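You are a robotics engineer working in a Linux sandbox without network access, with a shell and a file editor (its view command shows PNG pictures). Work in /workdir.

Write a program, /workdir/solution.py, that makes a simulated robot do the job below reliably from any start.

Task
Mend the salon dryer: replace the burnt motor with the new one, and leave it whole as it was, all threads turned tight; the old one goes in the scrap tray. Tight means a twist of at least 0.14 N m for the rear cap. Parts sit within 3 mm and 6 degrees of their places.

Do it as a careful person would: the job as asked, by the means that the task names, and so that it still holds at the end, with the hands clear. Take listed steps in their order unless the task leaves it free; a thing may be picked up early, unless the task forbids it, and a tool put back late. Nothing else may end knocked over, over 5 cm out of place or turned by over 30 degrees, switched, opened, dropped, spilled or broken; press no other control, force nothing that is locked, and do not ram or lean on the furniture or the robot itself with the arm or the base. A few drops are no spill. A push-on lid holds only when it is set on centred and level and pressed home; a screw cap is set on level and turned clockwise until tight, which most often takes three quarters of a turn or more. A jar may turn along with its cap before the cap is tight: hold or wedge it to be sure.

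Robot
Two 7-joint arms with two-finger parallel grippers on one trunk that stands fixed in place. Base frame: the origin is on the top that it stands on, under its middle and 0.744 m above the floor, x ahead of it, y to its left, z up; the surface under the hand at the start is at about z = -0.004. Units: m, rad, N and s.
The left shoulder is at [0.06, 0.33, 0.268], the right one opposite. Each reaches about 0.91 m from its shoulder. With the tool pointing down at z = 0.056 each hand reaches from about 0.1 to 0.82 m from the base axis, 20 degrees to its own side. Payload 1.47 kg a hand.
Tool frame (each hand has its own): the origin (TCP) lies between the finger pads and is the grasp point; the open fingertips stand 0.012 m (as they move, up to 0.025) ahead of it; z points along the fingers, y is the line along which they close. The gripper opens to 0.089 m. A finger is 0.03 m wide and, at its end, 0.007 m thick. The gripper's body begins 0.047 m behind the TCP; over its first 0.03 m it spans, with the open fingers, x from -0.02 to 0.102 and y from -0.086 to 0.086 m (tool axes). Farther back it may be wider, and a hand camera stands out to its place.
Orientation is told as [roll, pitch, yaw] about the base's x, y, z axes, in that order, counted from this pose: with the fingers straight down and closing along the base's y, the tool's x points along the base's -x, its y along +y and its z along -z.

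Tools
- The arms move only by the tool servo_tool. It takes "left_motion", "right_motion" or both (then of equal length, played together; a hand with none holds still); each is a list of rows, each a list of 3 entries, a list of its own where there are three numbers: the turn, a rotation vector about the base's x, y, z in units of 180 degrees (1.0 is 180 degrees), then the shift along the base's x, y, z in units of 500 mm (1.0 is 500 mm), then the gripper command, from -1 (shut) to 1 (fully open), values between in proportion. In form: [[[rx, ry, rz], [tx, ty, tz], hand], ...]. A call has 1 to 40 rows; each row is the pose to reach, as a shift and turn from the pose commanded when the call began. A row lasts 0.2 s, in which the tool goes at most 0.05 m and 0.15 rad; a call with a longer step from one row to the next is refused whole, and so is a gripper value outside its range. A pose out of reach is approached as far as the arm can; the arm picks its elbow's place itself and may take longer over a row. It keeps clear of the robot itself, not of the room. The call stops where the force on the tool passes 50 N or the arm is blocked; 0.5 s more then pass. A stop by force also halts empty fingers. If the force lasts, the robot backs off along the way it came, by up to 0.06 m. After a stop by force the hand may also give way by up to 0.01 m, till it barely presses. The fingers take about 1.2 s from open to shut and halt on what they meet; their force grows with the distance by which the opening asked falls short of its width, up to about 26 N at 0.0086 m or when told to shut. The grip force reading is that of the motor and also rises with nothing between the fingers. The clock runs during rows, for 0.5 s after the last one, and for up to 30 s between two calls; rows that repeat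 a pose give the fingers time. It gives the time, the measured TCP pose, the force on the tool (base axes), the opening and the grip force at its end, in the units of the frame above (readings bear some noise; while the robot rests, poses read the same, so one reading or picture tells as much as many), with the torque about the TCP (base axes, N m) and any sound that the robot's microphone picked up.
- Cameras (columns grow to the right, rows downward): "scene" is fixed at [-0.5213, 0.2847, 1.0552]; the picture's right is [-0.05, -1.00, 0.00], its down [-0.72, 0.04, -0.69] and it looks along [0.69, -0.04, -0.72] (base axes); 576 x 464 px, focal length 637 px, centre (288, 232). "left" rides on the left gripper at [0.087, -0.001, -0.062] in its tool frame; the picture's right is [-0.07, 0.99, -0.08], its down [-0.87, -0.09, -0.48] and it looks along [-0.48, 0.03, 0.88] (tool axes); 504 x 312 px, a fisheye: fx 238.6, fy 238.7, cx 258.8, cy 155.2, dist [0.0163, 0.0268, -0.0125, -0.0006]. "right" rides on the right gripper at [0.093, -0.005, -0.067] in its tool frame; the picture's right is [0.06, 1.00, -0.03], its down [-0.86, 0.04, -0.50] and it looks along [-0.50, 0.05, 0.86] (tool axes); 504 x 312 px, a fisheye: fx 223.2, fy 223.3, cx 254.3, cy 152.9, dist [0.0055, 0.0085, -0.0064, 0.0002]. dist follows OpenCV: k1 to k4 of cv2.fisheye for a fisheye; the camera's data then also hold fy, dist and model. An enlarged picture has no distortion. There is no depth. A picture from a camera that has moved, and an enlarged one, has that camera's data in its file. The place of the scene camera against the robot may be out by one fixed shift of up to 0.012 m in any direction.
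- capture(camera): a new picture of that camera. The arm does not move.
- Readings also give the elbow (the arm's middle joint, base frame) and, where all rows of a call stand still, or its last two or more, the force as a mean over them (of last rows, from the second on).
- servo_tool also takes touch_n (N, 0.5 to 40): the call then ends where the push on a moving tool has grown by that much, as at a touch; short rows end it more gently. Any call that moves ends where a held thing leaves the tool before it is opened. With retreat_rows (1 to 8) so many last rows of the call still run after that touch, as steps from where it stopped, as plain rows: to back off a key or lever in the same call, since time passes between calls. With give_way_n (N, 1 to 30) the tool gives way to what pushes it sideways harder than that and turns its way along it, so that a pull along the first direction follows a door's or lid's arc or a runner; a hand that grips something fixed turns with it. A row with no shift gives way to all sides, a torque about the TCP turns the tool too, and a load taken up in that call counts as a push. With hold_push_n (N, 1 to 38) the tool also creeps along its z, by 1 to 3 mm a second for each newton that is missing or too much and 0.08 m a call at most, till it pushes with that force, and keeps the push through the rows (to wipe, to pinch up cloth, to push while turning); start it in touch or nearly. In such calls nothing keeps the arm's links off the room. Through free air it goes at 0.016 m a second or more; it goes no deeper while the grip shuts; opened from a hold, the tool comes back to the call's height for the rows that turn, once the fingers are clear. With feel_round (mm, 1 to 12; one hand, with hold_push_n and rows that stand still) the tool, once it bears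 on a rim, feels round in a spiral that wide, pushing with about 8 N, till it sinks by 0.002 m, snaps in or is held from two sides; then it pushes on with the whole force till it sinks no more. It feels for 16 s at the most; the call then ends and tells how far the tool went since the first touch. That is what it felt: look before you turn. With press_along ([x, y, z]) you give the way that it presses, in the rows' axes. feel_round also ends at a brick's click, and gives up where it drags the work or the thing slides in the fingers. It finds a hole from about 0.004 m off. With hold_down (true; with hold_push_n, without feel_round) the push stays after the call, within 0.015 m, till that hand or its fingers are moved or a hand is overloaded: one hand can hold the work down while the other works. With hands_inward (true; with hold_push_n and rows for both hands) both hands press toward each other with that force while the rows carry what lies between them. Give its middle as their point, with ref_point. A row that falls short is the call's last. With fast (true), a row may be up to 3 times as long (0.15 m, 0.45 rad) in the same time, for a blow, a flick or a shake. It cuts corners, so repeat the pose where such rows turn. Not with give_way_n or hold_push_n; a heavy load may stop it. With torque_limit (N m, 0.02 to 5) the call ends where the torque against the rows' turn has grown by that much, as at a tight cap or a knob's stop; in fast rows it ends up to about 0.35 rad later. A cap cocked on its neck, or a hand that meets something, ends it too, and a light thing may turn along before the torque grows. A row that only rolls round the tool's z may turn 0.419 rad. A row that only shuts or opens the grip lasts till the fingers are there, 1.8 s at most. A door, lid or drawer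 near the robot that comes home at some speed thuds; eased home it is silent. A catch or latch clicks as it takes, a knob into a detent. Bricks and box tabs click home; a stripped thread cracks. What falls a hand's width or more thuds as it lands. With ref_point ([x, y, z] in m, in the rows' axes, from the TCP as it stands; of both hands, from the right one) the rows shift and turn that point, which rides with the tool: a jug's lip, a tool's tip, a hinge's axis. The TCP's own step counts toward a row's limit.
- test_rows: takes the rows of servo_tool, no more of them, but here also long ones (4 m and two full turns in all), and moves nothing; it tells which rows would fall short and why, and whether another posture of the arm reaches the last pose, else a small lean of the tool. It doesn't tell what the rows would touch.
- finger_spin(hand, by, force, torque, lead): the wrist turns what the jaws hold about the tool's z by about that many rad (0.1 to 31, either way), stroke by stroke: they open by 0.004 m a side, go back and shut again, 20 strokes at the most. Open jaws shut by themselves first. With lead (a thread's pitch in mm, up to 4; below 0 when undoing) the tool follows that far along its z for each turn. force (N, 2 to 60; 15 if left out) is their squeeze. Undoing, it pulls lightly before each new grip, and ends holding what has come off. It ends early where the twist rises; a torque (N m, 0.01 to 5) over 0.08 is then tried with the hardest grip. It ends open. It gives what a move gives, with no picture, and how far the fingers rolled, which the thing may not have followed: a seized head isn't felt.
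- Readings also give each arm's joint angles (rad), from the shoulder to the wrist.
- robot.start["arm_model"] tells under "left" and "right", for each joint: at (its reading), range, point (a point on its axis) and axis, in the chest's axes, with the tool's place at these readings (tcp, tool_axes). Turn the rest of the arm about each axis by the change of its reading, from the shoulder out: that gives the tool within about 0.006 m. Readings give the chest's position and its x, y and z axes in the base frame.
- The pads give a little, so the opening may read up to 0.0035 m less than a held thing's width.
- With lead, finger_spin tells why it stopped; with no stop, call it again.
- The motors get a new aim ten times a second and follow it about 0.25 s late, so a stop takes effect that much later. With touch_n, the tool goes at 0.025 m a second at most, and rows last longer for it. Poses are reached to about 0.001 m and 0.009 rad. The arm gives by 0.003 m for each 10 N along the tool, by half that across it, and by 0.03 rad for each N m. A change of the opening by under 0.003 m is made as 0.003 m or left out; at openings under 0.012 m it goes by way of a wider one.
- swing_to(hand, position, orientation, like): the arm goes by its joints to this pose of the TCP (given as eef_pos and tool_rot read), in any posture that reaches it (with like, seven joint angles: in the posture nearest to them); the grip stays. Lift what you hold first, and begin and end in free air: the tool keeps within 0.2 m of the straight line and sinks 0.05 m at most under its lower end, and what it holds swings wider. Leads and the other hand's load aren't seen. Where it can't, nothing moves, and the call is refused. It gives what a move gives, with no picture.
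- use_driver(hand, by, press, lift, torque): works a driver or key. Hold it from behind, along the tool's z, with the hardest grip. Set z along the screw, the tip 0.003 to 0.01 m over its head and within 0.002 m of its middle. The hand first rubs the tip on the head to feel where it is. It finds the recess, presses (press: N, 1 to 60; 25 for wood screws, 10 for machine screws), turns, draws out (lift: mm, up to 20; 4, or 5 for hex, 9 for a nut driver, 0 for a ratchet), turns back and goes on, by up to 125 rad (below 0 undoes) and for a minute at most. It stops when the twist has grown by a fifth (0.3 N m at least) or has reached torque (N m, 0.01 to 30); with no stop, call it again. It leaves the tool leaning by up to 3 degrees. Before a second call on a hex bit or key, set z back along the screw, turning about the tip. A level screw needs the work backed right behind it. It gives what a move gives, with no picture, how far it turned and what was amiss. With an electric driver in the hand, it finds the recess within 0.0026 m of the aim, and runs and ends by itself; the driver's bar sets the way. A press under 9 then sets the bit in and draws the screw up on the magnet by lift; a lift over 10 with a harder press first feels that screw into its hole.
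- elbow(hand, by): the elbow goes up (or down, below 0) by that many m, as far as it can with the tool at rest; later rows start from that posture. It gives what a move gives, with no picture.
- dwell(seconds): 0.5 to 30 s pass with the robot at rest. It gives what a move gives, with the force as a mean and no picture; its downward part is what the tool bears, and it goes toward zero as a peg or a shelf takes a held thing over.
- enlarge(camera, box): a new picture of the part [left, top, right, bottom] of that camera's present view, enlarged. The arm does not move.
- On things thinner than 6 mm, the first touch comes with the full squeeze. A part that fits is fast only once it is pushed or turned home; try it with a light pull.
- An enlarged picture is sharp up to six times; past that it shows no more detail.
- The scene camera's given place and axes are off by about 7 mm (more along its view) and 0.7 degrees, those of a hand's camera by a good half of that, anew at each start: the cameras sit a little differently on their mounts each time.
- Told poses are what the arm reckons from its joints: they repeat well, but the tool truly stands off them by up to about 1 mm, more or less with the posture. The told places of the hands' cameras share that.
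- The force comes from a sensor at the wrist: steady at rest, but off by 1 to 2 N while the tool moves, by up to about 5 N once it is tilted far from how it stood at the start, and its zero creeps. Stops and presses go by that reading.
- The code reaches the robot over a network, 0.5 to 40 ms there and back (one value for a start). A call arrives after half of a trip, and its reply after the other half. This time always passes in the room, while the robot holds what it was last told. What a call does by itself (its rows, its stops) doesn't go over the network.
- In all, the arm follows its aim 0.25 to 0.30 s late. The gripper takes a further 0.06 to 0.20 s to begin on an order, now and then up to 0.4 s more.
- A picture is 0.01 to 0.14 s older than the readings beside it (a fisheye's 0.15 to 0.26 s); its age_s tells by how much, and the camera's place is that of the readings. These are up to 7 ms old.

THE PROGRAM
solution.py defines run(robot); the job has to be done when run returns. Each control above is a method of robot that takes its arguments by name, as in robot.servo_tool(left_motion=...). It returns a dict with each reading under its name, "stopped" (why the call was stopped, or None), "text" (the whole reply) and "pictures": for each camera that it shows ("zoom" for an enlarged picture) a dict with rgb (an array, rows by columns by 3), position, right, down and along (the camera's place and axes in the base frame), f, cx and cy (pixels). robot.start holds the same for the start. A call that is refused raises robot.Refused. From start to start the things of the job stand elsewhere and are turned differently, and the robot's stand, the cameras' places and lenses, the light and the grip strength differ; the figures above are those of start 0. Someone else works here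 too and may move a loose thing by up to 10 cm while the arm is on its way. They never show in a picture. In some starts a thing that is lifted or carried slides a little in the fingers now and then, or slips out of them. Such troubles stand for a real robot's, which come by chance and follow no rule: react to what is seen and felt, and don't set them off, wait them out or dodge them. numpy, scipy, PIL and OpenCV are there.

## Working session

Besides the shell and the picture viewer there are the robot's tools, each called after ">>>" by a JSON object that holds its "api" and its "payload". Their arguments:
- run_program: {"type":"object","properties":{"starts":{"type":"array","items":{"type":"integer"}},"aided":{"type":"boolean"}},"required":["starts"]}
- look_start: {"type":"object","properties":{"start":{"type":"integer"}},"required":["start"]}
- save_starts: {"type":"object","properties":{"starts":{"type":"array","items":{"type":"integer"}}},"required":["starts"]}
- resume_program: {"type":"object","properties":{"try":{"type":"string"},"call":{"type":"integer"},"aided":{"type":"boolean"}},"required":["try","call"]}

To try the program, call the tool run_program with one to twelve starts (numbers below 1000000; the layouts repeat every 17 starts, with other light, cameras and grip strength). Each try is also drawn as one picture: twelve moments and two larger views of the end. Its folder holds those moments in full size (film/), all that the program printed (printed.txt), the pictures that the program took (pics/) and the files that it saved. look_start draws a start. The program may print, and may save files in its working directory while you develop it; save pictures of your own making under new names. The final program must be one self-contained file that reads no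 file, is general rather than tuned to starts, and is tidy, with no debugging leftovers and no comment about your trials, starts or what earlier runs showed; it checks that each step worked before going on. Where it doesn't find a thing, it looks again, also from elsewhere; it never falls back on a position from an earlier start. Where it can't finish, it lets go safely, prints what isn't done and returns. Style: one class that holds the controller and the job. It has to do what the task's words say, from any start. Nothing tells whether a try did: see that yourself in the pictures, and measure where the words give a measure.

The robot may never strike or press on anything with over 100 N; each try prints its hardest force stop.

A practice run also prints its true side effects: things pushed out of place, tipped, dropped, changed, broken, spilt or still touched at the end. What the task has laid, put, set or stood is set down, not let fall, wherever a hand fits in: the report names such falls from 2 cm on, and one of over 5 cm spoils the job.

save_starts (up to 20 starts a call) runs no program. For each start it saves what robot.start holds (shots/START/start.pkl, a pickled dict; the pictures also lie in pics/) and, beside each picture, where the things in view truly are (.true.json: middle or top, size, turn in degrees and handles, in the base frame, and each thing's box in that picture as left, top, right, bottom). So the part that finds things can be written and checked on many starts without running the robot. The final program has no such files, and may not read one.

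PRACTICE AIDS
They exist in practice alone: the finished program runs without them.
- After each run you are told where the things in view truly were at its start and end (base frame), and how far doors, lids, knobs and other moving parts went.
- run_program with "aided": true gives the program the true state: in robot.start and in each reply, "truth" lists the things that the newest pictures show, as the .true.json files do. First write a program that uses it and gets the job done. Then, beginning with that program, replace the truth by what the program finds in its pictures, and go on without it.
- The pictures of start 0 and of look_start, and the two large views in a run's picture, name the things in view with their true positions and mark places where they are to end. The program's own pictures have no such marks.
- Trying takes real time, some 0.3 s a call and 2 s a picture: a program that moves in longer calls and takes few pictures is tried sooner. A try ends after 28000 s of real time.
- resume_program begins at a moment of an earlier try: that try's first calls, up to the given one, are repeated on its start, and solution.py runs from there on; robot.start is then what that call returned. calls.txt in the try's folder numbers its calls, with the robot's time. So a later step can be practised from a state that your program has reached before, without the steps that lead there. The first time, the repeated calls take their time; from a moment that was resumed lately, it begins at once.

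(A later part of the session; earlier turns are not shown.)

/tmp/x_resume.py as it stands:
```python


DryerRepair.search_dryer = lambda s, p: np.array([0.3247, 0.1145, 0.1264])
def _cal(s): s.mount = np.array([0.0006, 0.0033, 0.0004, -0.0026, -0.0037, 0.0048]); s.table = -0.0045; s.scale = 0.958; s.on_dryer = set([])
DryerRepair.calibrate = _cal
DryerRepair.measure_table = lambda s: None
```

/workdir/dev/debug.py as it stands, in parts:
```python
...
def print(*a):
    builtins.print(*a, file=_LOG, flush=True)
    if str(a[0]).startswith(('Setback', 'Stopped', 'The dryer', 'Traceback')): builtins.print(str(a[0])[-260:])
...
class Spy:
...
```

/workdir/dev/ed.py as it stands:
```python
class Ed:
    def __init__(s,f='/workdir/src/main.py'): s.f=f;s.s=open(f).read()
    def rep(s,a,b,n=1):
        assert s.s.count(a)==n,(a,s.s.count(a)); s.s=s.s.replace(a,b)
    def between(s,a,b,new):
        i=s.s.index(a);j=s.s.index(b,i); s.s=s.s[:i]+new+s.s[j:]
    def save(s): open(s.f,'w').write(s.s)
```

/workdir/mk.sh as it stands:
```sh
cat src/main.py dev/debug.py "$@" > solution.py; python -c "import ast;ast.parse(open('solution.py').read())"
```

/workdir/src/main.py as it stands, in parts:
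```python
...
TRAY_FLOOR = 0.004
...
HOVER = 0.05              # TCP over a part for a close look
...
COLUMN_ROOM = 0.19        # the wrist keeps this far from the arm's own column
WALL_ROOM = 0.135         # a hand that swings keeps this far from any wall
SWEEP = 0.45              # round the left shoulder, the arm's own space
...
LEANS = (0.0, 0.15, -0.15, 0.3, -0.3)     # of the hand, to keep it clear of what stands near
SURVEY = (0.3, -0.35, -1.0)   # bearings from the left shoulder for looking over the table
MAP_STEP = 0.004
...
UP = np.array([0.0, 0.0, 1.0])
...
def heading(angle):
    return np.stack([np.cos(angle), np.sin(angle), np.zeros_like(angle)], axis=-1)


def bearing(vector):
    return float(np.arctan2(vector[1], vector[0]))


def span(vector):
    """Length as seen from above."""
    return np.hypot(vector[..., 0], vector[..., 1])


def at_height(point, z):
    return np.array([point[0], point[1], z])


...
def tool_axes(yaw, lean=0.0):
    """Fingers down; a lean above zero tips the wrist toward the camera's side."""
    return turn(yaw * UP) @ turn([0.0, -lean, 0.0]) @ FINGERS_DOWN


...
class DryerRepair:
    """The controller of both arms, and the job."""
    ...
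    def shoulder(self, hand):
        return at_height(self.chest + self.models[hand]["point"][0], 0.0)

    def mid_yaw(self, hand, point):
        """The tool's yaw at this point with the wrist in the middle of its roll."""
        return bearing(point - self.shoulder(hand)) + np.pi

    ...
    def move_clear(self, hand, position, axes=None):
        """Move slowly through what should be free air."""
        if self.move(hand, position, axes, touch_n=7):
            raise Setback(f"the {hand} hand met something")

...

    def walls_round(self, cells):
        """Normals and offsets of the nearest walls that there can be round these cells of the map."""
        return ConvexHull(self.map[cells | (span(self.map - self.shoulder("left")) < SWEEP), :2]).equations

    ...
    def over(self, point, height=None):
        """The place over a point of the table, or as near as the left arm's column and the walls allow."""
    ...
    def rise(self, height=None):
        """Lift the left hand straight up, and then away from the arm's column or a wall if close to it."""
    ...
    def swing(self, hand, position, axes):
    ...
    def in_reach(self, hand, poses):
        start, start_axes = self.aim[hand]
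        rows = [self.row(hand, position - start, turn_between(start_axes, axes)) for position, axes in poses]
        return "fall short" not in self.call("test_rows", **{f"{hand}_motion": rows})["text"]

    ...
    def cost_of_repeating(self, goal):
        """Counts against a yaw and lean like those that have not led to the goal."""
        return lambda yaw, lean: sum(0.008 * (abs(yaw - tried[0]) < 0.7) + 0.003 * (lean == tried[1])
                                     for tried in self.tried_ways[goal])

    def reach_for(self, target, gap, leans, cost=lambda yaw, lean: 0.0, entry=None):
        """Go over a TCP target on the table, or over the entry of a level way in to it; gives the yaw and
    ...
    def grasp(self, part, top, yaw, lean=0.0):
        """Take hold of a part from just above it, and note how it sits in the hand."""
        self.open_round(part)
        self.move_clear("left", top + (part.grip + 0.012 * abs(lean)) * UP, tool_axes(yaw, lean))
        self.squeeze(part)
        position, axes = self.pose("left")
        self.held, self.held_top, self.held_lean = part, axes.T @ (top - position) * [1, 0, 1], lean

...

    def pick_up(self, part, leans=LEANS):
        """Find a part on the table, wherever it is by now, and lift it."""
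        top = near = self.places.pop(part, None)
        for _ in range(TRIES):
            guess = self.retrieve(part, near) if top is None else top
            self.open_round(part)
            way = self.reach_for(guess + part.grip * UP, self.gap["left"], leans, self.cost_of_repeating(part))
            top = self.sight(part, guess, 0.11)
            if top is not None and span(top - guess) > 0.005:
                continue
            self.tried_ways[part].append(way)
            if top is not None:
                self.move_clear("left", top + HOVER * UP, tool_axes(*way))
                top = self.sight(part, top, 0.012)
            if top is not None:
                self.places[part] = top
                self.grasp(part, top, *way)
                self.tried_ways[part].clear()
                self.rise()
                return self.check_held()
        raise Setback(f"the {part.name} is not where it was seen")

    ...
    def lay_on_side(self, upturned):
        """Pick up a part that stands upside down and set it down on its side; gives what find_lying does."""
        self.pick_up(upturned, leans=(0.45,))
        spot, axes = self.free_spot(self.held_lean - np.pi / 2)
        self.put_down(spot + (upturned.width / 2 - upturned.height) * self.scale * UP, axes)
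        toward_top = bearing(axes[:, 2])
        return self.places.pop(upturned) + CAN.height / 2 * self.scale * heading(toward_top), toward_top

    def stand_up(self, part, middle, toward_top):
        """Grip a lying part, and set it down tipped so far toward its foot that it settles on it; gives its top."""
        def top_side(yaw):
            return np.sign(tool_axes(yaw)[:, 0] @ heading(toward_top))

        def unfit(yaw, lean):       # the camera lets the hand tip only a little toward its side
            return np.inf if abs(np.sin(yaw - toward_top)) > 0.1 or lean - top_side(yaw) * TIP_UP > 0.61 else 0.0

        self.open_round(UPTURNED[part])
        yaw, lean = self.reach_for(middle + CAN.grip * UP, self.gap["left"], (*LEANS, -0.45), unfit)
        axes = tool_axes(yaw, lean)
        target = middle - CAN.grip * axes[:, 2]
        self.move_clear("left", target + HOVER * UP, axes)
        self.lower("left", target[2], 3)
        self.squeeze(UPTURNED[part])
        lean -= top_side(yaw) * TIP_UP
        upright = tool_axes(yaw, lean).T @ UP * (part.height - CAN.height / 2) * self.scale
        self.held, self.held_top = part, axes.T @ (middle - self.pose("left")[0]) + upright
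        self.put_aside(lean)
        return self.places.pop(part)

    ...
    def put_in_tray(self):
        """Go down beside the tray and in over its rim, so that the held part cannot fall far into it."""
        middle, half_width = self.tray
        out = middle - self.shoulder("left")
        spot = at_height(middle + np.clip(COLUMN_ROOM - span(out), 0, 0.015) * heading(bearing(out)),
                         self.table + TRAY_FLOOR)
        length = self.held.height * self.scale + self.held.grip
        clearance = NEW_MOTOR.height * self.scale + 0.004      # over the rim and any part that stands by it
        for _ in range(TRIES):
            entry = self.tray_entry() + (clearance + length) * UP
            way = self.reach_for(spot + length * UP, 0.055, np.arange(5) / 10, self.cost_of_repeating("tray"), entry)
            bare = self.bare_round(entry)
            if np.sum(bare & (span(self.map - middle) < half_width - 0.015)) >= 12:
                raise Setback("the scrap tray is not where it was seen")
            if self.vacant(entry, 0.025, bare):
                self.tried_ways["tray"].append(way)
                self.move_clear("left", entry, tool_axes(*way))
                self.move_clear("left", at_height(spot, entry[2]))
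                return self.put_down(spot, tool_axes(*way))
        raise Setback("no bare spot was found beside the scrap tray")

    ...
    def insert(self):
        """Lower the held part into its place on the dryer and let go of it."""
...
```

>>> {"api": "run_program", "payload": {"starts": [163,169,162,167,154,164], "aided": true}}

```text
start 163: the program ran to its end; ended at 1522 s after 1263 calls; force stops 0; side effects: none; picture: runs/063_start163/film.png
truly, at the start (base frame, m): new motor middle [0.218, 0.034, 0.013], turned 138.0 degrees; lint filter middle [0.336, 0.213, 0.111], turned -86.0 degrees; rear cap middle [0.336, 0.213, 0.11], turned 54.0 degrees; scrap top [0.266, 0.431, -0.005], turned -87.0 degrees; salon dryer middle [0.342, 0.134, 0.048], turned -86.0 degrees; leaflet middle [0.557, 0.277, 0.134], turned -97.0 degrees; scrap tray middle [0.266, 0.431, 0.004], turned -87.0 degrees
truly, at the end (base frame, m): new motor middle [0.337, 0.212, 0.094], turned -101.0 degrees; lint filter middle [0.351, 0.601, 0.002], turned -114.0 degrees; rear cap middle [0.397, 0.509, 0.009], turned 73.0 degrees; burnt motor middle [0.27, 0.433, 0.017], turned 25.0 degrees; scrap top [0.266, 0.431, -0.005], turned -87.0 degrees; salon dryer middle [0.341, 0.134, 0.048], turned -86.0 degrees; leaflet middle [0.557, 0.277, 0.134], turned -97.0 degrees; scrap tray middle [0.266, 0.431, 0.004], turned -87.0 degrees
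Setback: flipped on purpose: TRUE [0.453, 0.592, 0.013] top 0.035 tilt 180 yaw -44.0
Setback: stopped in row 4 (left hand): the held thing left the tool; the commanded pose is now the measured one
Setback: flipped on purpose: TRUE [0.455, 0.59, 0.016] top 0.042 tilt 171 yaw -61.0
Setback: the fingers did not close on the new motor
Setback: stopped in row 4 (left hand): the held thing left the tool; the commanded pose is now the measured one
Stopped: test over, both motors done. Not done: fit the lint filter; screw the rear cap tight; look over the work.

start 169: the program ran to its end; ended at 920 s after 624 calls; force stops 0; side effects: none; picture: runs/063_start169/film.png
truly, at the start (base frame, m): new motor middle [0.012, 0.199, 0.021], turned -126.0 degrees; lint filter middle [0.234, 0.199, 0.119], turned -88.0 degrees; rear cap middle [0.234, 0.199, 0.119], turned 88.0 degrees; scrap top [0.275, 0.366, 0.002], turned -84.0 degrees; leaflet middle [0.533, 0.109, 0.126], turned -91.0 degrees; salon dryer middle [0.237, 0.12, 0.056], turned -88.0 degrees; scrap tray middle [0.275, 0.366, 0.011], turned -84.0 degrees
truly, at the end (base frame, m): new motor middle [0.057, 0.23, 0.021], turned -126.0 degrees; lint filter middle [0.383, 0.477, 0.009], turned -120.0 degrees; rear cap middle [0.415, 0.381, 0.017], turned 101.0 degrees; burnt motor middle [0.281, 0.368, 0.025], turned -135.0 degrees; scrap top [0.275, 0.366, 0.002], turned -84.0 degrees; salon dryer middle [0.237, 0.12, 0.056], turned -88.0 degrees
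Setback: flipped on purpose: TRUE [0.494, 0.441, 0.024] top 0.05 tilt 173 yaw -73.0
Setback: the left hand fell short
Setback: the left hand fell short
Setback: the left hand fell short
Setback: the left hand fell short
Setback: the left hand fell short
Stopped: the left hand fell short. Not done: fit the new motor; fit the lint filter; screw the rear cap tight; look over the work.

start 162: the program ran to its end; ended at 1129 s after 845 calls; force stops 0; side effects: none; picture: runs/063_start162/film.png
truly, at the start (base frame, m): new motor middle [0.115, -0.006, 0.019], turned -85.0 degrees; lint filter middle [0.313, 0.145, 0.12], turned -96.0 degrees; rear cap middle [0.313, 0.145, 0.118], turned -96.0 degrees; scrap top [0.296, 0.278, 0.001], turned -126.0 degrees; salon dryer middle [0.304, 0.064, 0.055], turned -96.0 degrees; leaflet middle [0.574, 0.199, 0.126], turned -113.0 degrees; scrap tray middle [0.296, 0.278, 0.009], turned -126.0 degrees
truly, at the end (base frame, m): new motor middle [0.314, 0.144, 0.102], turned 98.0 degrees; lint filter middle [0.36, 0.42, 0.008], turned -175.0 degrees; rear cap middle [0.431, 0.344, 0.015], turned -78.0 degrees; burnt motor middle [0.298, 0.282, 0.023], turned -163.0 degrees; scrap top [0.296, 0.278, 0.001], turned -126.0 degrees; salon dryer middle [0.304, 0.064, 0.055], turned -96.0 degrees; scrap tray middle [0.296, 0.278, 0.009], turned -126.0 degrees; leaflet middle [0.574, 0.199, 0.126], turned -113.0 degrees
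Setback: flipped on purpose: TRUE [0.46, 0.441, 0.022] top 0.048 tilt 172 yaw -97.0
Setback: flipped on purpose: TRUE [0.459, 0.444, 0.019] top 0.042 tilt 180 yaw 83.0
Stopped: test over, both motors done. Not done: fit the lint filter; screw the rear cap tight; look over the work.

start 167: the program ran to its end; ended at 1163 s after 873 calls; force stops 0; side effects: none; picture: runs/063_start167/film.png
truly, at the start (base frame, m): new motor middle [0.353, -0.027, 0.018], turned 27.0 degrees; lint filter middle [0.248, 0.055, 0.113], turned -135.0 degrees; rear cap middle [0.248, 0.055, 0.112], turned 21.0 degrees; scrap top [0.314, 0.257, 0.001], turned -168.0 degrees; leaflet middle [0.457, -0.119, 0.121], turned -133.0 degrees; scrap tray middle [0.314, 0.257, 0.01], turned -168.0 degrees; salon dryer middle [0.194, 0.001, 0.052], turned -135.0 degrees
truly, at the end (base frame, m): new motor middle [0.247, 0.055, 0.096], turned -148.0 degrees; lint filter middle [0.441, 0.172, 0.007], turned -157.0 degrees; rear cap middle [0.38, 0.092, 0.014], turned 10.0 degrees; burnt motor middle [0.315, 0.258, 0.022], turned 84.0 degrees; scrap top [0.314, 0.257, 0.001], turned -168.0 degrees; salon dryer middle [0.194, 0.001, 0.052], turned -135.0 degrees; leaflet middle [0.457, -0.119, 0.121], turned -133.0 degrees; scrap tray middle [0.314, 0.257, 0.01], turned -168.0 degrees
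Setback: flipped on purpose: TRUE [0.452, 0.274, 0.018] top 0.039 tilt 180 yaw -112.0
Setback: stopped in row 4 (left hand): the held thing left the tool; the commanded pose is now the measured one
Setback: flipped on purpose: TRUE [0.455, 0.272, 0.018] top 0.039 tilt 180 yaw -164.0
Stopped: test over, both motors done. Not done: fit the lint filter; screw the rear cap tight; look over the work.

start 154: the program ran to its end; ended at 1098 s after 835 calls; force stops 0; side effects: none; picture: runs/063_start154/film.png
truly, at the start (base frame, m): new motor middle [0.106, 0.205, 0.018], turned 12.0 degrees; lint filter middle [0.313, 0.251, 0.113], turned -86.0 degrees; rear cap middle [0.313, 0.251, 0.112], turned 6.0 degrees; scrap top [0.192, 0.321, 0.001], turned -82.0 degrees; salon dryer middle [0.318, 0.174, 0.052], turned -86.0 degrees; leaflet middle [0.551, 0.165, 0.13], turned -97.0 degrees; scrap tray middle [0.192, 0.321, 0.008], turned -82.0 degrees
truly, at the end (base frame, m): new motor middle [0.314, 0.25, 0.096], turned 176.0 degrees; lint filter middle [0.304, 0.432, 0.007], turned -170.0 degrees; rear cap middle [0.388, 0.377, 0.014], turned 10.0 degrees; burnt motor middle [0.204, 0.319, 0.022], turned -145.0 degrees; scrap top [0.192, 0.321, 0.001], turned -82.0 degrees; salon dryer middle [0.318, 0.174, 0.052], turned -87.0 degrees; leaflet middle [0.551, 0.165, 0.13], turned -97.0 degrees; scrap tray middle [0.192, 0.321, 0.008], turned -82.0 degrees
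Setback: flipped on purpose: TRUE [0.395, 0.477, 0.02] top 0.045 tilt 171 yaw -78.0
Setback: flipped on purpose: TRUE [0.395, 0.477, 0.02] top 0.045 tilt 171 yaw 13.0
Stopped: test over, both motors done. Not done: fit the lint filter; screw the rear cap tight; look over the work.

start 164: the program ran to its end; ended at 1095 s after 838 calls; force stops 0; side effects: none; picture: runs/063_start164/film.png
truly, at the start (base frame, m): new motor middle [0.383, 0.164, 0.021], turned -89.0 degrees; lint filter middle [0.323, 0.078, 0.121], turned -141.0 degrees; rear cap middle [0.323, 0.078, 0.121], turned 27.0 degrees; scrap top [0.335, 0.241, 0.002], turned -141.0 degrees; salon dryer middle [0.26, 0.027, 0.056], turned -141.0 degrees; scrap tray middle [0.335, 0.241, 0.011], turned -141.0 degrees; leaflet middle [0.571, -0.074, 0.142], turned -140.0 degrees
truly, at the end (base frame, m): new motor middle [0.323, 0.077, 0.103], turned 8.0 degrees; lint filter middle [0.476, 0.207, 0.009], turned 131.0 degrees; rear cap middle [0.459, 0.108, 0.017], turned 9.0 degrees; burnt motor middle [0.339, 0.241, 0.025], turned 123.0 degrees; scrap top [0.335, 0.241, 0.002], turned -141.0 degrees; salon dryer middle [0.26, 0.027, 0.057], turned -142.0 degrees; scrap tray middle [0.335, 0.241, 0.011], turned -141.0 degrees; leaflet middle [0.571, -0.074, 0.142], turned -140.0 degrees
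Setback: flipped on purpose: TRUE [0.458, 0.312, 0.021] top 0.043 tilt 180 yaw -46.0
Setback: flipped on purpose: TRUE [0.457, 0.313, 0.021] top 0.043 tilt 180 yaw 133.0
Stopped: test over, both motors done. Not done: fit the lint filter; screw the rear cap tight; look over the work.
```

```bash
cd /workdir && grep -n -B8 -A3 "fell short" runs/063_start169/log.txt | cut -c1-330 | head -40; for s in 163 167; do echo == $s; grep -n -B9 -A1 -E "^Setback: (stopped|the fingers)" runs/063_start$s/log.txt | cut -c1-230; done
```

```text
372-   open new motor TRUE [0.057, 0.23, 0.021] top 0.043 tilt 0 yaw -126.0
373-  519 736.0 l swing<try_swing<reach_for p[ 57.4 140.2 218. ] r[0.002, -0.002, 1.557] F[-0.1, -0.4, -0.4] Tz0.01 g0.0528
374-REACH [0.0587 0.2278 0.0523] [0.  0.3]
375-SIGHT new motor [0.0587 0.2278 0.0433] -> [0.057  0.2284 0.0433] TRUE [0.057, 0.23, 0.021] top 0.043 tilt 0 yaw -126.0
376-  523 743.8 l move_clear<pick_up<set_in p[ 56.7 228.5  92.6] r[0.0, -0.302, 1.555] F[-0.2, 0.3, -0.4] Tz0.01 g0.0528
377-SIGHT new motor [0.057  0.2284 0.0433] -> [0.0568 0.229  0.0433] TRUE [0.057, 0.23, 0.021] top 0.043 tilt 0 yaw -126.0
378-   open new motor TRUE [0.057, 0.23, 0.021] top 0.043 tilt 0 yaw -126.0
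379-  526 745.8 l move_clear<grasp<pick_up p[ 57.  228.2  91.3] r[0.002, -0.302, 1.555] F[0.2, 0.0, -0.2] Tz0.02 g0.0528 left hand out of reach, approached as far as the arm can: row 1 (row 1: the arm would meet the robot's body; short by 0.036 m and 0.0 rad)
380:Setback: the left hand fell short
381-  527 747.0 l grip<recover<<module> p[ 57.1 227.9  91.4] r[0.002, -0.3, 1.555] F[0.1, 0.0, -0.5] Tz0.03 g0.0688
382-  528 747.8 l rise<recover<<module> p[ 57.3 228.2 126.5] r[0.003, -0.298, 1.555] F[0.0, -0.3, -0.5] Tz0.02 g0.0688
383-  529 749.1 l rise<recover<<module> p[ 54.5 140.3 218.8] r[0.002, -0.302, 1.557] F[-0.2, -0.3, -0.5] Tz0.02 g0.0688
--
387-   open new motor TRUE [0.057, 0.23, 0.021] top 0.043 tilt 0 yaw -126.0
388-  534 758.7 l swing<try_swing<reach_for p[ 53.2 140.2 218.6] r[0.0, -0.005, 1.534] F[-0.2, -0.1, 0.1] Tz0.01 g0.0528
389-REACH [0.0568 0.229  0.0523] [0.  0.3]
390-SIGHT new motor [0.0568 0.229  0.0433] -> [0.0571 0.2282 0.0433] TRUE [0.057, 0.23, 0.021] top 0.043 tilt 0 yaw -126.0
391-  538 766.5 l move_clear<pick_up<set_in p[ 57.4 228.1  92.5] r[-0.005, -0.302, 1.537] F[0.0, -0.2, -0.1] Tz0.03 g0.0528
392-SIGHT new motor [0.0571 0.2282 0.0433] -> [0.057  0.2294 0.0433] TRUE [0.057, 0.23, 0.021] top 0.043 tilt 0 yaw -126.0
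393-   open new motor TRUE [0.057, 0.23, 0.021] top 0.043 tilt 0 yaw -126.0
394-  541 768.4 l move_clear<grasp<pick_up p[ 57.2 227.9  91.5] r[-0.003, -0.302, 1.537] F[-0.2, -0.4, -0.2] Tz0.03 g0.0528 left hand out of reach, approached as far as the arm can: row 1 (row 1: the arm would meet the robot's body; short by 0.036 m and 0.0 rad)
395:Setback: the left hand fell short
396-  542 769.6 l grip<recover<<module> p[ 57.2 227.9  91.5] r[-0.003, -0.3, 1.537] F[-0.2, -0.3, -0.3] Tz0.03 g0.0688
397-  543 770.4 l rise<recover<<module> p[ 57.3 228.  126. ] r[-0.002, -0.299, 1.537] F[-0.5, -0.1, -0.7] Tz0.01 g0.0688
398-  544 771.9 l rise<recover<<module> p[ 54.7 139.8 218.8] r[-0.004, -0.302, 1.538] F[-0.1, -0.2, -0.3] Tz0.02 g0.0688
--
410-   TEST left hand would fall short: row 1, 2, 3 (row 1: the arm would meet the robot's body; short by 0.051 m and 0.087 rad; no clear posture reaches the last pose from here; it does with the tool turned by [
411-  557 802.8 l swing<try_swing<reach_for p[ 54.4 140.2 217.9] r[0.0, -0.002, 1.539] F[-0.5, 0.0, -0.3] Tz0.02 g0.0528
412-REACH [0.057  0.2294 0.0523] [0.  0.3]
413-SIGHT new motor [0.057  0.2294 0.0433] -> [0.057  0.2283 0.0433] TRUE [0.057, 0.23, 0.021] top 0.043 tilt 0 yaw -126.0
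414-  561 810.7 l move_clear<pick_up<set_in p[ 56.6 227.7  93. ] r[0.002, -0.301, 1.538] F[-0.2, -0.5, 0.2] Tz0.01 g0.0528
415-SIGHT new motor [0.057  0.2283 0.0433] -> [0.0568 0.2293 0.0433] TRUE [0.057, 0.23, 0.021] top 0.043 tilt 0 yaw -126.0
416-   open new motor TRUE [0.057, 0.23, 0.021] top 0.043 tilt 0 yaw -126.0
417-  564 812.6 l move_clear<grasp<pick_up p[ 56.8 227.9  92. ] r[0.002, -0.301, 1.538] F[-0.4, -0.4, -0.3] Tz0.0 g0.0528 left hand out of reach, approached as far as the arm can: row 1 (row 1: the arm would meet the robot's body; short by 0.036 m and 0.0 rad)
418:Setback: the left hand fell short
419-  565 813.7 l grip<recover<<module> p[ 56.8 227.9  91.9] r[0.002, -0.301, 1.538] F[-0.4, -0.4, -0.7] Tz0.0 g0.0688
420-  566 814.5 l rise<recover<<module> p[ 57.4 228.3 126.2] r[0.003, -0.297, 1.538] F[-0.1, -0.6, -0.8] Tz0.02 g0.0688
421-  567 815.9 l rise<recover<<module> p[ 54.7 139.6 217.8] r[0.003, -0.302, 1.538] F[-0.3, -0.3, -0.3] Tz0.01 g0.0688
--
437-   TEST left hand would fall short: row 1, 2, 3 (row 1: the arm would meet the robot's body; short by 0.026 m and 0.052 rad; no clear posture reaches the last pose from here)
== 163
343-  475 683.3 l swing<try_swing<reach_for p[451.5 569.5 211.4] r[0.003, 0.0, -2.594] F[-1.1, 0.7, 0.2] Tz0.0 g0.0525
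344-REACH [0.4512 0.5692 0.0445] [0. 0.]
345-SIGHT burnt motor [0.4512 0.5692 0.0355] -> [0.4511 0.5691 0.0355] TRUE [0.451, 0.568, 0.013] top 0.035 tilt 0 yaw -2.0
346-  479 690.0 l move_clear<pick_up<scrap_old_motor p[450.9 569.2  85. ] r[0.003, 0.0, -2.594] F[-0.3, 0.5, 0.2] Tz0.0 g0.0525
347-SIGHT burnt motor [0.4511 0.5691 0.0355] -> [0.4513 0.5689 0.0355] TRUE [0.451, 0.568, 0.013] top 0.035 tilt 0 yaw -2.0
348-   open burnt motor TRUE [0.451, 0.568, 0.013] top 0.035 tilt 0 yaw -2.0
349-  482 694.0 l move_clear<grasp<pick_up p[451.3 569.6  44.9] r[0.003, 0.0, -2.594] F[-1.0, 0.0, 0.4] Tz-0.01 g0.0525
350-  483 695.9 l grip<squeeze<grasp p[451.3 569.5  44.9] r[0.005, 0.0, -2.594] F[-1.0, 0.0, 0.5] Tz-0.01 g0.036
351-  484 697.2 l rise<pick_up<scrap_old_motor p[450.7 569.2 179. ] r[0.003, 0.005, -2.594] F[-1.0, 0.7, 0.3] Tz-0.02 g0.0152 stopped in row 4 (left hand): the held thing left the tool; the commanded pose is now the measured one
352:Setback: stopped in row 4 (left hand): the held thing left the tool; the commanded pose is now the measured one
353-  485 698.5 l grip<recover<<module> p[450.8 569.2 179.1] r[0.003, 0.005, -2.594] F[-0.7, 0.5, 0.6] Tz-0.02 g0.0314
--
574-   open new motor TRUE [0.182, 0.541, 0.012] top 0.036 tilt 90 yaw -117.0
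575-  837 1118.1 l rise<put_down<lay_on_side p[153.8 554.8 211.6] r[-0.002, 1.119, 2.66] F[-1.3, 0.2, 0.3] Tz0.04 g0.0581
576-LAID (array([0.1792, 0.5418, 0.0123]), -0.48440606512423484) TRUE [0.182, 0.541, 0.012] top 0.036 tilt 90 yaw -117.0
577-   open new motor TRUE [0.182, 0.541, 0.012] top 0.036 tilt 90 yaw -117.0
578-  838 1120.0 l swing<try_swing<reach_for p[179.1 542.1 211.4] r[0.0, 0.002, 2.595] F[-1.3, 0.0, 0.4] Tz-0.02 g0.0581
579-REACH [0.1792 0.5418 0.0243] [-1.6  0. ]
580-  840 1126.0 l move_clear<stand_up<retrieve p[178.5 541.5  74.5] r[0.002, 0.002, 2.597] F[-1.4, 0.1, 0.4] Tz-0.01 g0.0581
581-  841 1131.7 l lower<stand_up<retrieve p[179.1 541.8  24.5] r[0.002, 0.002, 2.595] F[-1.4, 0.1, 0.7] Tz-0.02 g0.0581
582-  842 1133.3 l grip<squeeze<stand_up p[179.2 541.7  24.4] r[0.002, 0.002, 2.595] F[-1.5, 0.1, 0.7] Tz-0.02 g0.0
583:Setback: the fingers did not close on the new motor
584-  843 1134.4 l grip<recover<<module> p[179.2 541.7  24.4] r[0.002, 0.002, 2.595] F[-1.5, 0.0, 0.7] Tz-0.02 g0.0158
--
671-LYING (array([0.2408, 0.5393, 0.0123]), np.float64(0.6283185307179586)) TRUE [0.247, 0.544, 0.012] top 0.041 tilt 90 yaw 127.0
672-  1024 1269.7 l grip<open_round<stand_up p[298.7 580.2 351.2] r[0.002, -0.002, 0.532] F[-1.1, -0.2, -0.1] Tz-0.01 g0.0578
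673-   open new motor TRUE [0.247, 0.544, 0.012] top 0.041 tilt 90 yaw 127.0
674-  1025 1273.9 l swing<try_swing<reach_for p[240.6 539.1 211.4] r[0.0, -0.002, -2.485] F[-1.2, 0.0, 0.1] Tz-0.01 g0.0578
675-REACH [0.2408 0.5393 0.0243] [-0.2  0. ]
676-  1027 1279.9 l move_clear<stand_up<retrieve p[240.  538.7  74.4] r[0.0, -0.002, -2.485] F[-1.1, -0.1, 0.3] Tz-0.01 g0.0578
677-  1028 1285.7 l lower<stand_up<retrieve p[240.9 539.3  24.3] r[0.0, -0.002, -2.485] F[-0.9, -0.1, 0.8] Tz-0.01 g0.0578
678-  1029 1287.4 l grip<squeeze<stand_up p[240.8 539.3  24.2] r[0.0, -0.002, -2.485] F[-1.0, -0.1, 1.0] Tz-0.01 g0.0409
679-  1030 1288.8 l rise<carry<reach_for p[240.9 539.2 179.7] r[-0.003, 0.002, -2.485] F[-1.2, 0.1, -0.1] Tz-0.01 g0.0106 stopped in row 4 (left hand): the held thing left the tool; the commanded pose is now the measured one
680:Setback: stopped in row 4 (left hand): the held thing left the tool; the commanded pose is now the measured one
681-  1031 1290.1 l grip<recover<<module> p[240.9 539.2 179.6] r[-0.003, 0.0, -2.485] F[-1.1, 0.2, -0.5] Tz-0.02 g0.0264
== 167
331-  467 652.2 l swing<try_swing<reach_for p[480.2 275.7 217. ] r[0.002, 0.002, 3.014] F[0.6, 0.3, 0.5] Tz0.0 g0.0516
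332-REACH [0.4801 0.2752 0.0486] [0. 0.]
333-SIGHT burnt motor [0.4801 0.2752 0.0396] -> [0.4801 0.2756 0.0396] TRUE [0.48, 0.275, 0.018] top 0.039 tilt 0 yaw 51.0
334-  471 659.0 l move_clear<pick_up<scrap_old_motor p[479.7 275.5  89.4] r[0.002, 0.003, 3.013] F[0.5, 0.3, 0.6] Tz0.0 g0.0516
335-SIGHT burnt motor [0.4801 0.2756 0.0396] -> [0.4797 0.275  0.0396] TRUE [0.48, 0.275, 0.018] top 0.039 tilt 0 yaw 51.0
336-   open burnt motor TRUE [0.48, 0.275, 0.018] top 0.039 tilt 0 yaw 51.0
337-  474 662.4 l move_clear<grasp<pick_up p[479.8 275.6  48.4] r[0.002, 0.003, 3.013] F[0.5, 0.5, 0.8] Tz0.0 g0.0516
338-  475 663.5 l grip<squeeze<grasp p[479.7 275.6  48.4] r[0.002, 0.003, 3.013] F[0.6, 0.6, 0.9] Tz0.0 g0.0351
339-  476 664.9 l rise<pick_up<scrap_old_motor p[479.  275.  184.3] r[0.002, 0.003, 3.013] F[0.4, 0.5, 0.0] Tz0.0 g0.0 stopped in row 4 (left hand): the held thing left the tool; the commanded pose is now the measured one
340:Setback: stopped in row 4 (left hand): the held thing left the tool; the commanded pose is now the measured one
341-  477 666.2 l grip<recover<<module> p[478.8 275.  184.4] r[0.002, 0.003, 3.013] F[0.6, 0.5, 0.5] Tz0.0 g0.0159
```

```bash
cd /workdir; cp src/main.py src/v13.py; sed -n 355,372p runs/063_start169/log.txt | cut -c1-220; grep -n -E "REACH|TEST|REFUSED" runs/063_start169/log.txt | tail -22 | cut -c1-220; cat dev/mkresume.py; grep -n -E "^ *51[5-9]|^ *520" runs/063_start169/calls.txt | cut -c1-200
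```

```text
  495 705.7 l grip<lookouts<search_standing p[235.  128.8 218.7] r[0.002, 0.0, -1.555] F[0.0, -0.1, -0.3] Tz0.02 g0.0888
  496 706.8 l rise<go_to_lookout<lookouts p[234.8 129.  329.2] r[0.003, -0.004, -1.555] F[-0.2, -0.2, 0.2] Tz0.0 g0.0888
  497 710.3 l swing<try_swing<go_to_lookout p[232.8  60.3 420. ] r[-0.003, 0.296, 2.14] F[-0.2, -0.3, -0.6] Tz0.01 g0.0888
SIGHT new motor [0.0148 0.1923 0.0433] -> [0.0136 0.1962 0.0433] TRUE [0.012, 0.199, 0.021] top 0.043 tilt 0 yaw -126.0
  502 714.0 l grip<open_round<pick_up p[232.8  60.5 419.9] r[-0.002, 0.296, 2.141] F[-0.2, -0.5, -0.5] Tz0.02 g0.0528
   open new motor TRUE [0.012, 0.199, 0.021] top 0.043 tilt 0 yaw -126.0
  503 716.1 l swing<try_swing<reach_for p[ -2.5 150.9 218.1] r[0.0, -0.003, 1.236] F[-0.2, 0.0, -0.3] Tz0.01 g0.0528
REACH [0.0136 0.1962 0.0523] [0.  0.3]
SIGHT new motor [0.0136 0.1962 0.0433] -> [0.0111 0.1972 0.0433] TRUE [0.012, 0.199, 0.021] top 0.043 tilt 0 yaw -126.0
  507 723.2 l move_clear<pick_up<set_in p[ 11.5 197.7  92.8] r[-0.003, -0.298, 1.239] F[-0.1, 0.0, -0.3] Tz0.01 g0.0528
SIGHT new motor [0.0111 0.1972 0.0433] -> None TRUE [0.057, 0.23, 0.021] top 0.043 tilt 0 yaw -126.0
  510 726.1 l grip<lookouts<search_standing p[ 11.5 197.6  93. ] r[-0.004, -0.296, 1.239] F[-0.3, 0.3, -0.3] Tz0.01 g0.0888
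  511 726.9 l rise<go_to_lookout<lookouts p[ 11.4 197.7 128.1] r[0.002, -0.297, 1.236] F[0.0, -0.1, -0.3] Tz0.02 g0.0888
  512 728.6 l rise<go_to_lookout<lookouts p[ -5.8 151.  328.4] r[0.002, -0.298, 1.236] F[-0.1, -0.1, -0.3] Tz0.02 g0.0888
  513 730.4 l swing<try_swing<go_to_lookout p[233.5  60.6 420.3] r[0.003, 0.298, 2.142] F[0.3, 0.0, -0.5] Tz0.0 g0.0888
SIGHT new motor [0.0588 0.2283 0.0433] -> [0.0587 0.2278 0.0433] TRUE [0.057, 0.23, 0.021] top 0.043 tilt 0 yaw -126.0
  518 734.3 l grip<open_round<pick_up p[232.9  60.4 420. ] r[-0.002, 0.3, 2.138] F[-0.2, -0.4, -0.3] Tz0.02 g0.0528
   open new motor TRUE [0.057, 0.23, 0.021] top 0.043 tilt 0 yaw -126.0
374:REACH [0.0587 0.2278 0.0523] [0.  0.3]
389:REACH [0.0568 0.229  0.0523] [0.  0.3]
404:   TEST left hand would fall short: row 1, 2, 3 (row 1: the arm would meet the robot's body; short by 0.093 m and 0.192 rad; no clear posture reaches the last pose from here; it does with the tool turned by [
406:   TEST left hand would fall short: row 1, 2, 3 (row 1: the arm would meet the robot's body; short by 0.093 m and 0.192 rad; no clear posture reaches the last pose from here)
408:   TEST left hand would fall short: row 1, 2, 3 (row 1: the arm would meet the robot's body; short by 0.055 m and 0.105 rad; no clear posture reaches the last pose from here)
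410:   TEST left hand would fall short: row 1, 2, 3 (row 1: the arm would meet the robot's body; short by 0.051 m and 0.087 rad; no clear posture reaches the last pose from here; it does with the tool turned by [
412:REACH [0.057  0.2294 0.0523] [0.  0.3]
427:   TEST left hand would fall short: row 1, 2, 3 (row 1: the arm would meet the robot's body; short by 0.092 m and 0.192 rad; no clear posture reaches the last pose from here; it does with the tool turned by [
429:   TEST left hand would fall short: row 1, 2, 3 (row 1: the arm would meet the robot's body; short by 0.093 m and 0.192 rad; no clear posture reaches the last pose from here)
431:   TEST left hand would fall short: row 1, 2, 3 (row 1: the arm would meet the robot's body; short by 0.055 m and 0.105 rad; no clear posture reaches the last pose from here)
433:   TEST left hand would fall short: row 1, 2, 3 (row 1: the arm would meet the robot's body; short by 0.051 m and 0.087 rad; no clear posture reaches the last pose from here; it does with the tool turned by [
435:   TEST left hand would fall short: row 1, 2, 3 (row 1: the arm would meet the robot's body; short by 0.028 m and 0.052 rad; no clear posture reaches the last pose from here)
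437:   TEST left hand would fall short: row 1, 2, 3 (row 1: the arm would meet the robot's body; short by 0.026 m and 0.052 rad; no clear posture reaches the last pose from here)
439:REACH [0.0568 0.2293 0.0523] [0.  0.3]
454:   TEST left hand would fall short: row 1, 2, 3 (row 1: the arm would meet the robot's body; short by 0.092 m and 0.192 rad; no clear posture reaches the last pose from here; it does with the tool turned by [
456:   TEST left hand would fall short: row 1, 2, 3 (row 1: the arm would meet the robot's body; short by 0.093 m and 0.192 rad; no clear posture reaches the last pose from here)
458:   TEST left hand would fall short: row 1, 2, 3 (row 1: the arm would meet the robot's body; short by 0.054 m and 0.105 rad; no clear posture reaches the last pose from here)
460:   TEST left hand would fall short: row 1, 2, 3 (row 1: the arm would meet the robot's body; short by 0.049 m and 0.087 rad; no clear posture reaches the last pose from here; it does with the tool turned by [
462:   TEST left hand would fall short: row 1, 2, 3 (row 1: the arm would meet the robot's body; short by 0.028 m and 0.052 rad; no clear posture reaches the last pose from here)
464:   TEST left hand would fall short: row 1, 2, 3 (row 1: the arm would meet the robot's body; short by 0.026 m and 0.052 rad; no clear posture reaches the last pose from here)
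466:   TEST left hand would fall short: row 1, 2, 3 (row 1: the arm would meet the robot's body; short by 0.007 m and 0.017 rad; no clear posture reaches the last pose from here)
468:REACH [0.0569 0.2291 0.0523] [0.  0.3]
# mkresume.py RUN  -> /tmp/x_resume.py : restores the job's knowledge, parts listed in argv[2:] are still on the dryer
import sys,re
L=open(f'/workdir/runs/{sys.argv[1]}/log.txt').read()
m=re.search(r'CALIB \[(.*?)\] \[(.*?)\]',L);t=re.search(r'TABLE (\S+) (\S+)',L)
f=lambda s:[float(x) for x in s.split()]
open('/tmp/x_resume.py','w').write(f'''

DryerRepair.search_dryer = lambda s, p: np.array({f(m[1])})
def _cal(s): s.mount = np.array({f(m[2])}); s.table = {t[1]}; s.scale = {t[2]}; s.on_dryer = set([{",".join(sys.argv[2:])}])
DryerRepair.calibrate = _cal
DryerRepair.measure_table = lambda s: None
''')
515:515 731.5 s capture
516:516 732.6 s dwell
517:517 732.6 s enlarge
518:518 734.3 s servo_tool
519:519 736.0 s swing_to
520:520 736.0 s test_rows
```

View /workdir/runs/063_start169/film.png

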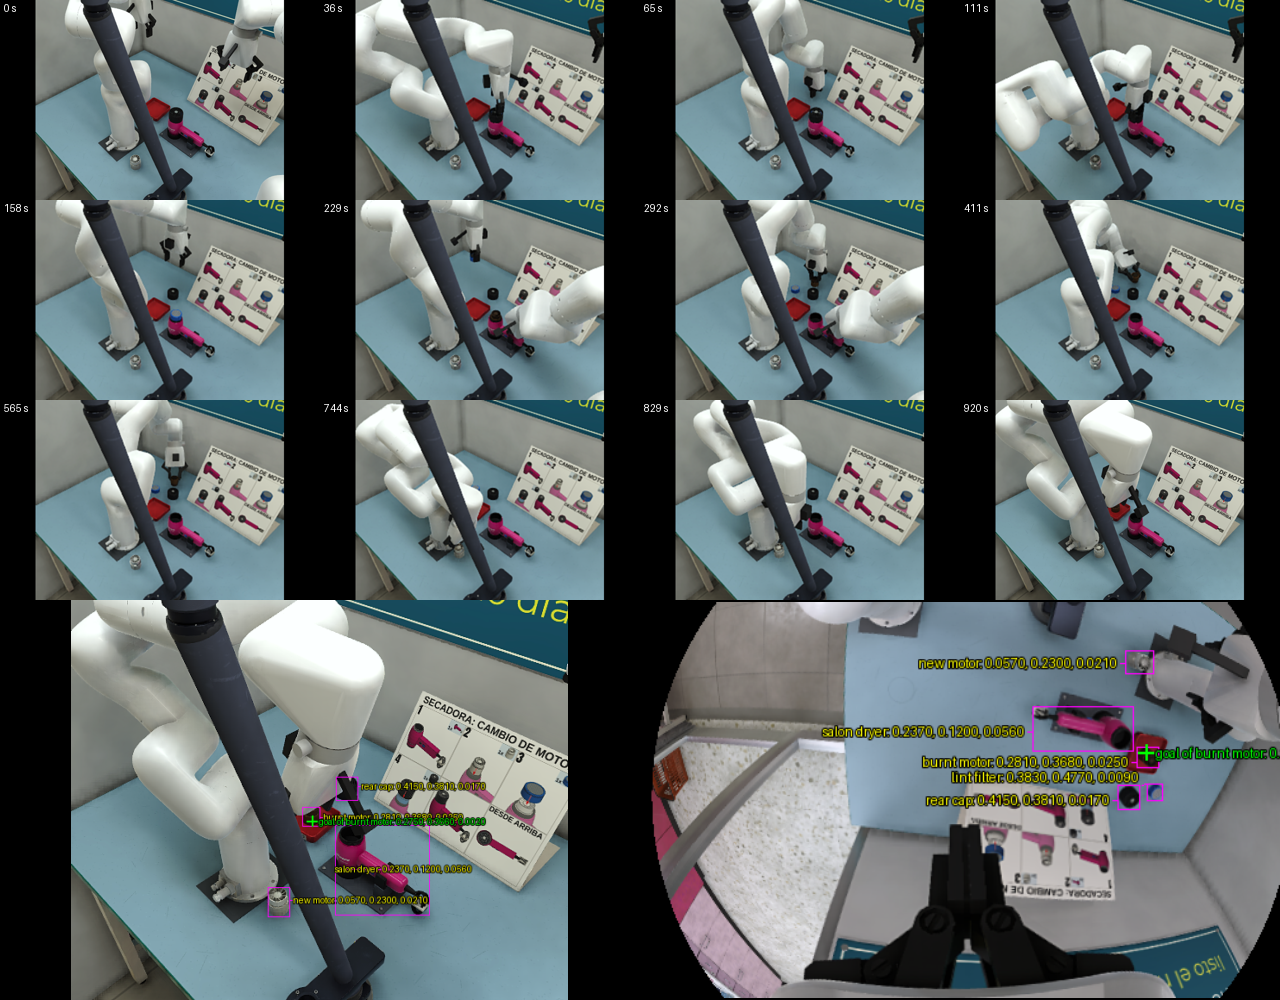

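```bash
cd /workdir && cat > dev/x_col.py <<'EOF'

def run(robot):
    robot.start['pictures'].update(robot.capture(camera='left')['pictures'])
    s = DryerRepair(Spy(robot))
    s.gap['left'] = 0.053
    b = -0.95
    for lean in (0.15, 0.3, 0.45, 0.6):
        res = []
        for r in (0.16, 0.145, 0.13, 0.115, 0.105, 0.095, 0.085):
            t = s.shoulder('left') + r * heading(b) + 0.055 * UP
            yaw = s.mid_yaw('left', t)
            s.rise(); s.swing('left', s.over(t), tool_axes(yaw))
            ax = tool_axes(yaw, lean)
            ok = s.in_reach('left', [(t + 0.045 * UP, ax), (t - 0.003 * UP, ax)])
            try:
                s.move_clear('left', t + 0.045 * UP, ax); s.move_clear('left', t); went = True
            except Setback as e: went = str(e)[:40]
            res.append((r, ok, went))
            if went is not True: break
        builtins.print(lean, res)
EOF
sh mk.sh dev/x_col.py
```

```text
(no output)
```

>>> {"api": "resume_program", "payload": {"try": "063_start169", "call": 518, "aided": true}}

```text
start 169: the program ran to its end; ended at 817 s after 41 calls; force stops 0; side effects: hd body is still touched; picture: runs/064_start169/film.png
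truly, at the start (base frame, m): new motor middle [0.012, 0.199, 0.021], turned -126.0 degrees; lint filter middle [0.234, 0.199, 0.119], turned -88.0 degrees; rear cap middle [0.234, 0.199, 0.119], turned 88.0 degrees; scrap top [0.275, 0.366, 0.002], turned -84.0 degrees; leaflet middle [0.533, 0.109, 0.126], turned -91.0 degrees; salon dryer middle [0.237, 0.12, 0.056], turned -88.0 degrees; scrap tray middle [0.275, 0.366, 0.011], turned -84.0 degrees
truly, at the end (base frame, m): new motor middle [0.057, 0.23, 0.021], turned -126.0 degrees; lint filter middle [0.383, 0.477, 0.009], turned -120.0 degrees; rear cap middle [0.415, 0.381, 0.017], turned 101.0 degrees; burnt motor middle [0.281, 0.368, 0.025], turned -135.0 degrees; scrap top [0.275, 0.366, 0.002], turned -84.0 degrees; salon dryer middle [0.237, 0.119, 0.056], turned -88.0 degrees; scrap tray middle [0.275, 0.366, 0.011], turned -84.0 degrees; leaflet middle [0.533, 0.109, 0.126], turned -91.0 degrees
0.15 [(0.16, True, True), (0.145, True, True), (0.13, True, True), (0.115, False, 'the left hand fell short')]
0.3 [(0.16, True, 'the left hand met something')]
0.45 [(0.16, True, 'the left hand met something')]
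0.6 [(0.16, True, 'the left hand met something')]
```

```bash
cd /workdir && sed -i 's/b = -0.95/b = 1.3/' dev/x_col.py && sh mk.sh dev/x_col.py
```

```text
(no output)
```

>>> {"api": "resume_program", "payload": {"try": "063_start169", "call": 518, "aided": true}}

```text
start 169: the program ran to its end; ended at 1016 s after 137 calls; force stops 0; side effects: none; picture: runs/065_start169/film.png
truly, at the start (base frame, m): new motor middle [0.012, 0.199, 0.021], turned -126.0 degrees; lint filter middle [0.234, 0.199, 0.119], turned -88.0 degrees; rear cap middle [0.234, 0.199, 0.119], turned 88.0 degrees; scrap top [0.275, 0.366, 0.002], turned -84.0 degrees; leaflet middle [0.533, 0.109, 0.126], turned -91.0 degrees; salon dryer middle [0.237, 0.12, 0.056], turned -88.0 degrees; scrap tray middle [0.275, 0.366, 0.011], turned -84.0 degrees
truly, at the end (base frame, m): new motor middle [0.057, 0.23, 0.021], turned -126.0 degrees; lint filter middle [0.383, 0.477, 0.009], turned -120.0 degrees; rear cap middle [0.415, 0.381, 0.017], turned 101.0 degrees; burnt motor middle [0.281, 0.368, 0.025], turned -135.0 degrees; scrap top [0.275, 0.366, 0.002], turned -84.0 degrees; scrap tray middle [0.275, 0.366, 0.011], turned -84.0 degrees; salon dryer middle [0.237, 0.12, 0.056], turned -88.0 degrees
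0.15 [(0.16, True, True), (0.145, True, True), (0.13, True, True), (0.115, False, 'the left hand fell short')]
0.3 [(0.16, True, True), (0.145, True, True), (0.13, True, True), (0.115, True, True), (0.105, True, True), (0.095, False, 'the left hand fell short')]
0.45 [(0.16, True, True), (0.145, True, True), (0.13, True, True), (0.115, True, True), (0.105, True, True), (0.095, True, True), (0.085, False, 'the left hand fell short')]
0.6 [(0.16, True, True), (0.145, True, True), (0.13, True, True), (0.115, True, True), (0.105, True, True), (0.095, False, 'the left hand fell short')]
```

```bash
cd /workdir && grep -E -A2 "TEST" runs/065_start169/log.txt | cut -c1-330
```

```text
   TEST left hand would fall short: row 2 (row 2: joint 2, 4 at its end (1 is at the shoulder); short by 0.019 m and 0.0 rad; another posture of the arm reaches the last pose)
  21 783.9 l move_clear<<module><_run_code p[ 91.  440.8  99.9] r[0.0, -0.146, -1.84] F[-0.4, -0.4, -0.3] Tz0.02 g0.0528
  22 785.6 l move_clear<<module><_run_code p[ 91.2 441.8  70.9] r[0.0, -0.154, -1.84] F[0.0, -0.5, -0.1] Tz0.02 g0.0528 left hand out of reach, approached as far as the arm can: row 2 (row 2: joint 2, 4 at its end (1 is at the shoulder); short by 0.016 m and 0.0 rad)
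--
   TEST left hand would fall short: row 2 (row 2: the arm would meet the robot's body; short by 0.021 m and 0.0 rad; no clear posture reaches the last pose from here; it does with the tool turned by [-0.07, -
  57 858.2 l move_clear<<module><_run_code p[ 86.  421.6 100.2] r[0.0, -0.296, -1.842] F[0.0, -0.2, -0.2] Tz0.02 g0.0528
  58 859.9 l move_clear<<module><_run_code p[ 85.4 421.5  73.4] r[0.0, -0.296, -1.842] F[-0.4, -0.2, -0.3] Tz0.04 g0.0528 left hand out of reach, approached as far as the arm can: row 2 (row 2: the arm would meet the robot's body; short by 0.018 m and 0.0 rad)
--
   TEST left hand would fall short: row 1, 2 (row 1: the arm would meet the robot's body; short by 0.009 m and 0.017 rad; no clear posture reaches the last pose from here)
  99 943.8 l move_clear<<module><_run_code p[ 83.6 417.3 106.9] r[0.0, -0.421, -1.841] F[-0.2, -0.4, 0.1] Tz0.01 g0.0528 left hand out of reach, approached as far as the arm can: row 4 (row 4: the arm would meet the robot's body; short by 0.009 m and 0.017 rad)
  100 944.6 l move_clear<<module><_run_code p[ 83.7 417.4 107. ] r[-0.001, -0.421, -1.841] F[-0.2, -0.4, -0.2] Tz0.01 g0.0528 left hand out of reach, approached as far as the arm can: row 1 (row 1: the arm would meet the robot's body; short by 0.022 m and 0.0 rad)
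--
   TEST left hand would fall short: row 2 (row 2: the arm would meet the robot's body; short by 0.049 m and 0.0 rad; no clear posture reaches the last pose from here; it does with the tool turned by [0.244, -
  135 1015.2 l move_clear<<module><_run_code p[ 85.6 422.4 101.2] r[-0.001, -0.593, -1.841] F[-0.3, -0.6, 0.1] Tz0.02 g0.0528
  136 1016.0 l move_clear<<module><_run_code p[ 85.6 422.4 101.2] r[-0.001, -0.593, -1.841] F[-0.3, -0.6, -0.2] Tz0.03 g0.0528 left hand out of reach, approached as far as the arm can: row 1 (row 1: the arm would meet the robot's body; short by 0.022 m and 0.0 rad)
```

```bash
cd /workdir && cat > /tmp/e3.py <<'EOF'
import sys; sys.path.insert(0,'dev')
from ed import Ed
e=Ed()
e.rep('''    def walls_round(self, cells):''','''    def off_column(self, point, room=FINGER_ROOM):
        """The point, moved out a little if it lacks this room to the left arm's column."""
        out = point - self.shoulder("left")
        return point + np.clip(room - span(out), 0, 0.015) * heading(bearing(out))

    def walls_round(self, cells):''')
e.rep('''WALL_ROOM = 0.135 ''','''FINGER_ROOM = 0.105       # ... and the TCP this far
WALL_ROOM = 0.135 ''')
e.rep('''        out = middle - self.shoulder("left")
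        spot = at_height(middle + np.clip(COLUMN_ROOM - span(out), 0, 0.015) * heading(bearing(out)),
                         self.table + TRAY_FLOOR)
''','''        spot = at_height(self.off_column(middle, COLUMN_ROOM), self.table + TRAY_FLOOR)
''')
e.rep('''self.move_clear("left", top + (part.grip + 0.012 * abs(lean)) * UP''','''self.move_clear("left", self.off_column(top) + (part.grip + 0.012 * abs(lean)) * UP''')
e.rep('''            way = self.reach_for(guess + part.grip * UP, self.gap["left"], leans, self.cost_of_repeating(part))
''','''            target = self.off_column(guess) + part.grip * UP
            way = self.reach_for(target, self.gap["left"], leans, self.cost_of_repeating(part))
''')
e.rep('''self.move_clear("left", top + HOVER * UP, tool_axes(*way))''','''self.move_clear("left", self.off_column(top) + HOVER * UP, tool_axes(*way))''')
e.rep('''def pick_up(self, part, leans=LEANS):''','''def pick_up(self, part, leans=(*LEANS, STEEP)):''')
e.rep('''leans=(0.45,))''','''leans=(STEEP,))''')
e.rep('''(*LEANS, -0.45)''','''(*LEANS, -STEEP)''')
e.rep('''SURVEY = (0.3''','''STEEP = 0.45              # the greatest lean at which a part is gripped
SURVEY = (0.3''')
e.save()
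EOF
python /tmp/e3.py; awk 'length>120' src/main.py
cat > dev/x_steep.py <<'EOF'

_pu = DryerRepair.pick_up
DryerRepair.pick_up = lambda s, p, leans=None: _pu(s, p, (STEEP,))
_fh = fit_held
def fit_held(*a):
    r = _fh(*a); builtins.print('HELD', a[1].name, np.round(r[0] - a[3], 4), round(r[1], 3), round(r[2], 2)); return r
EOF
sh mk.sh dev/x_steep.py
```

```text
(no output)
```

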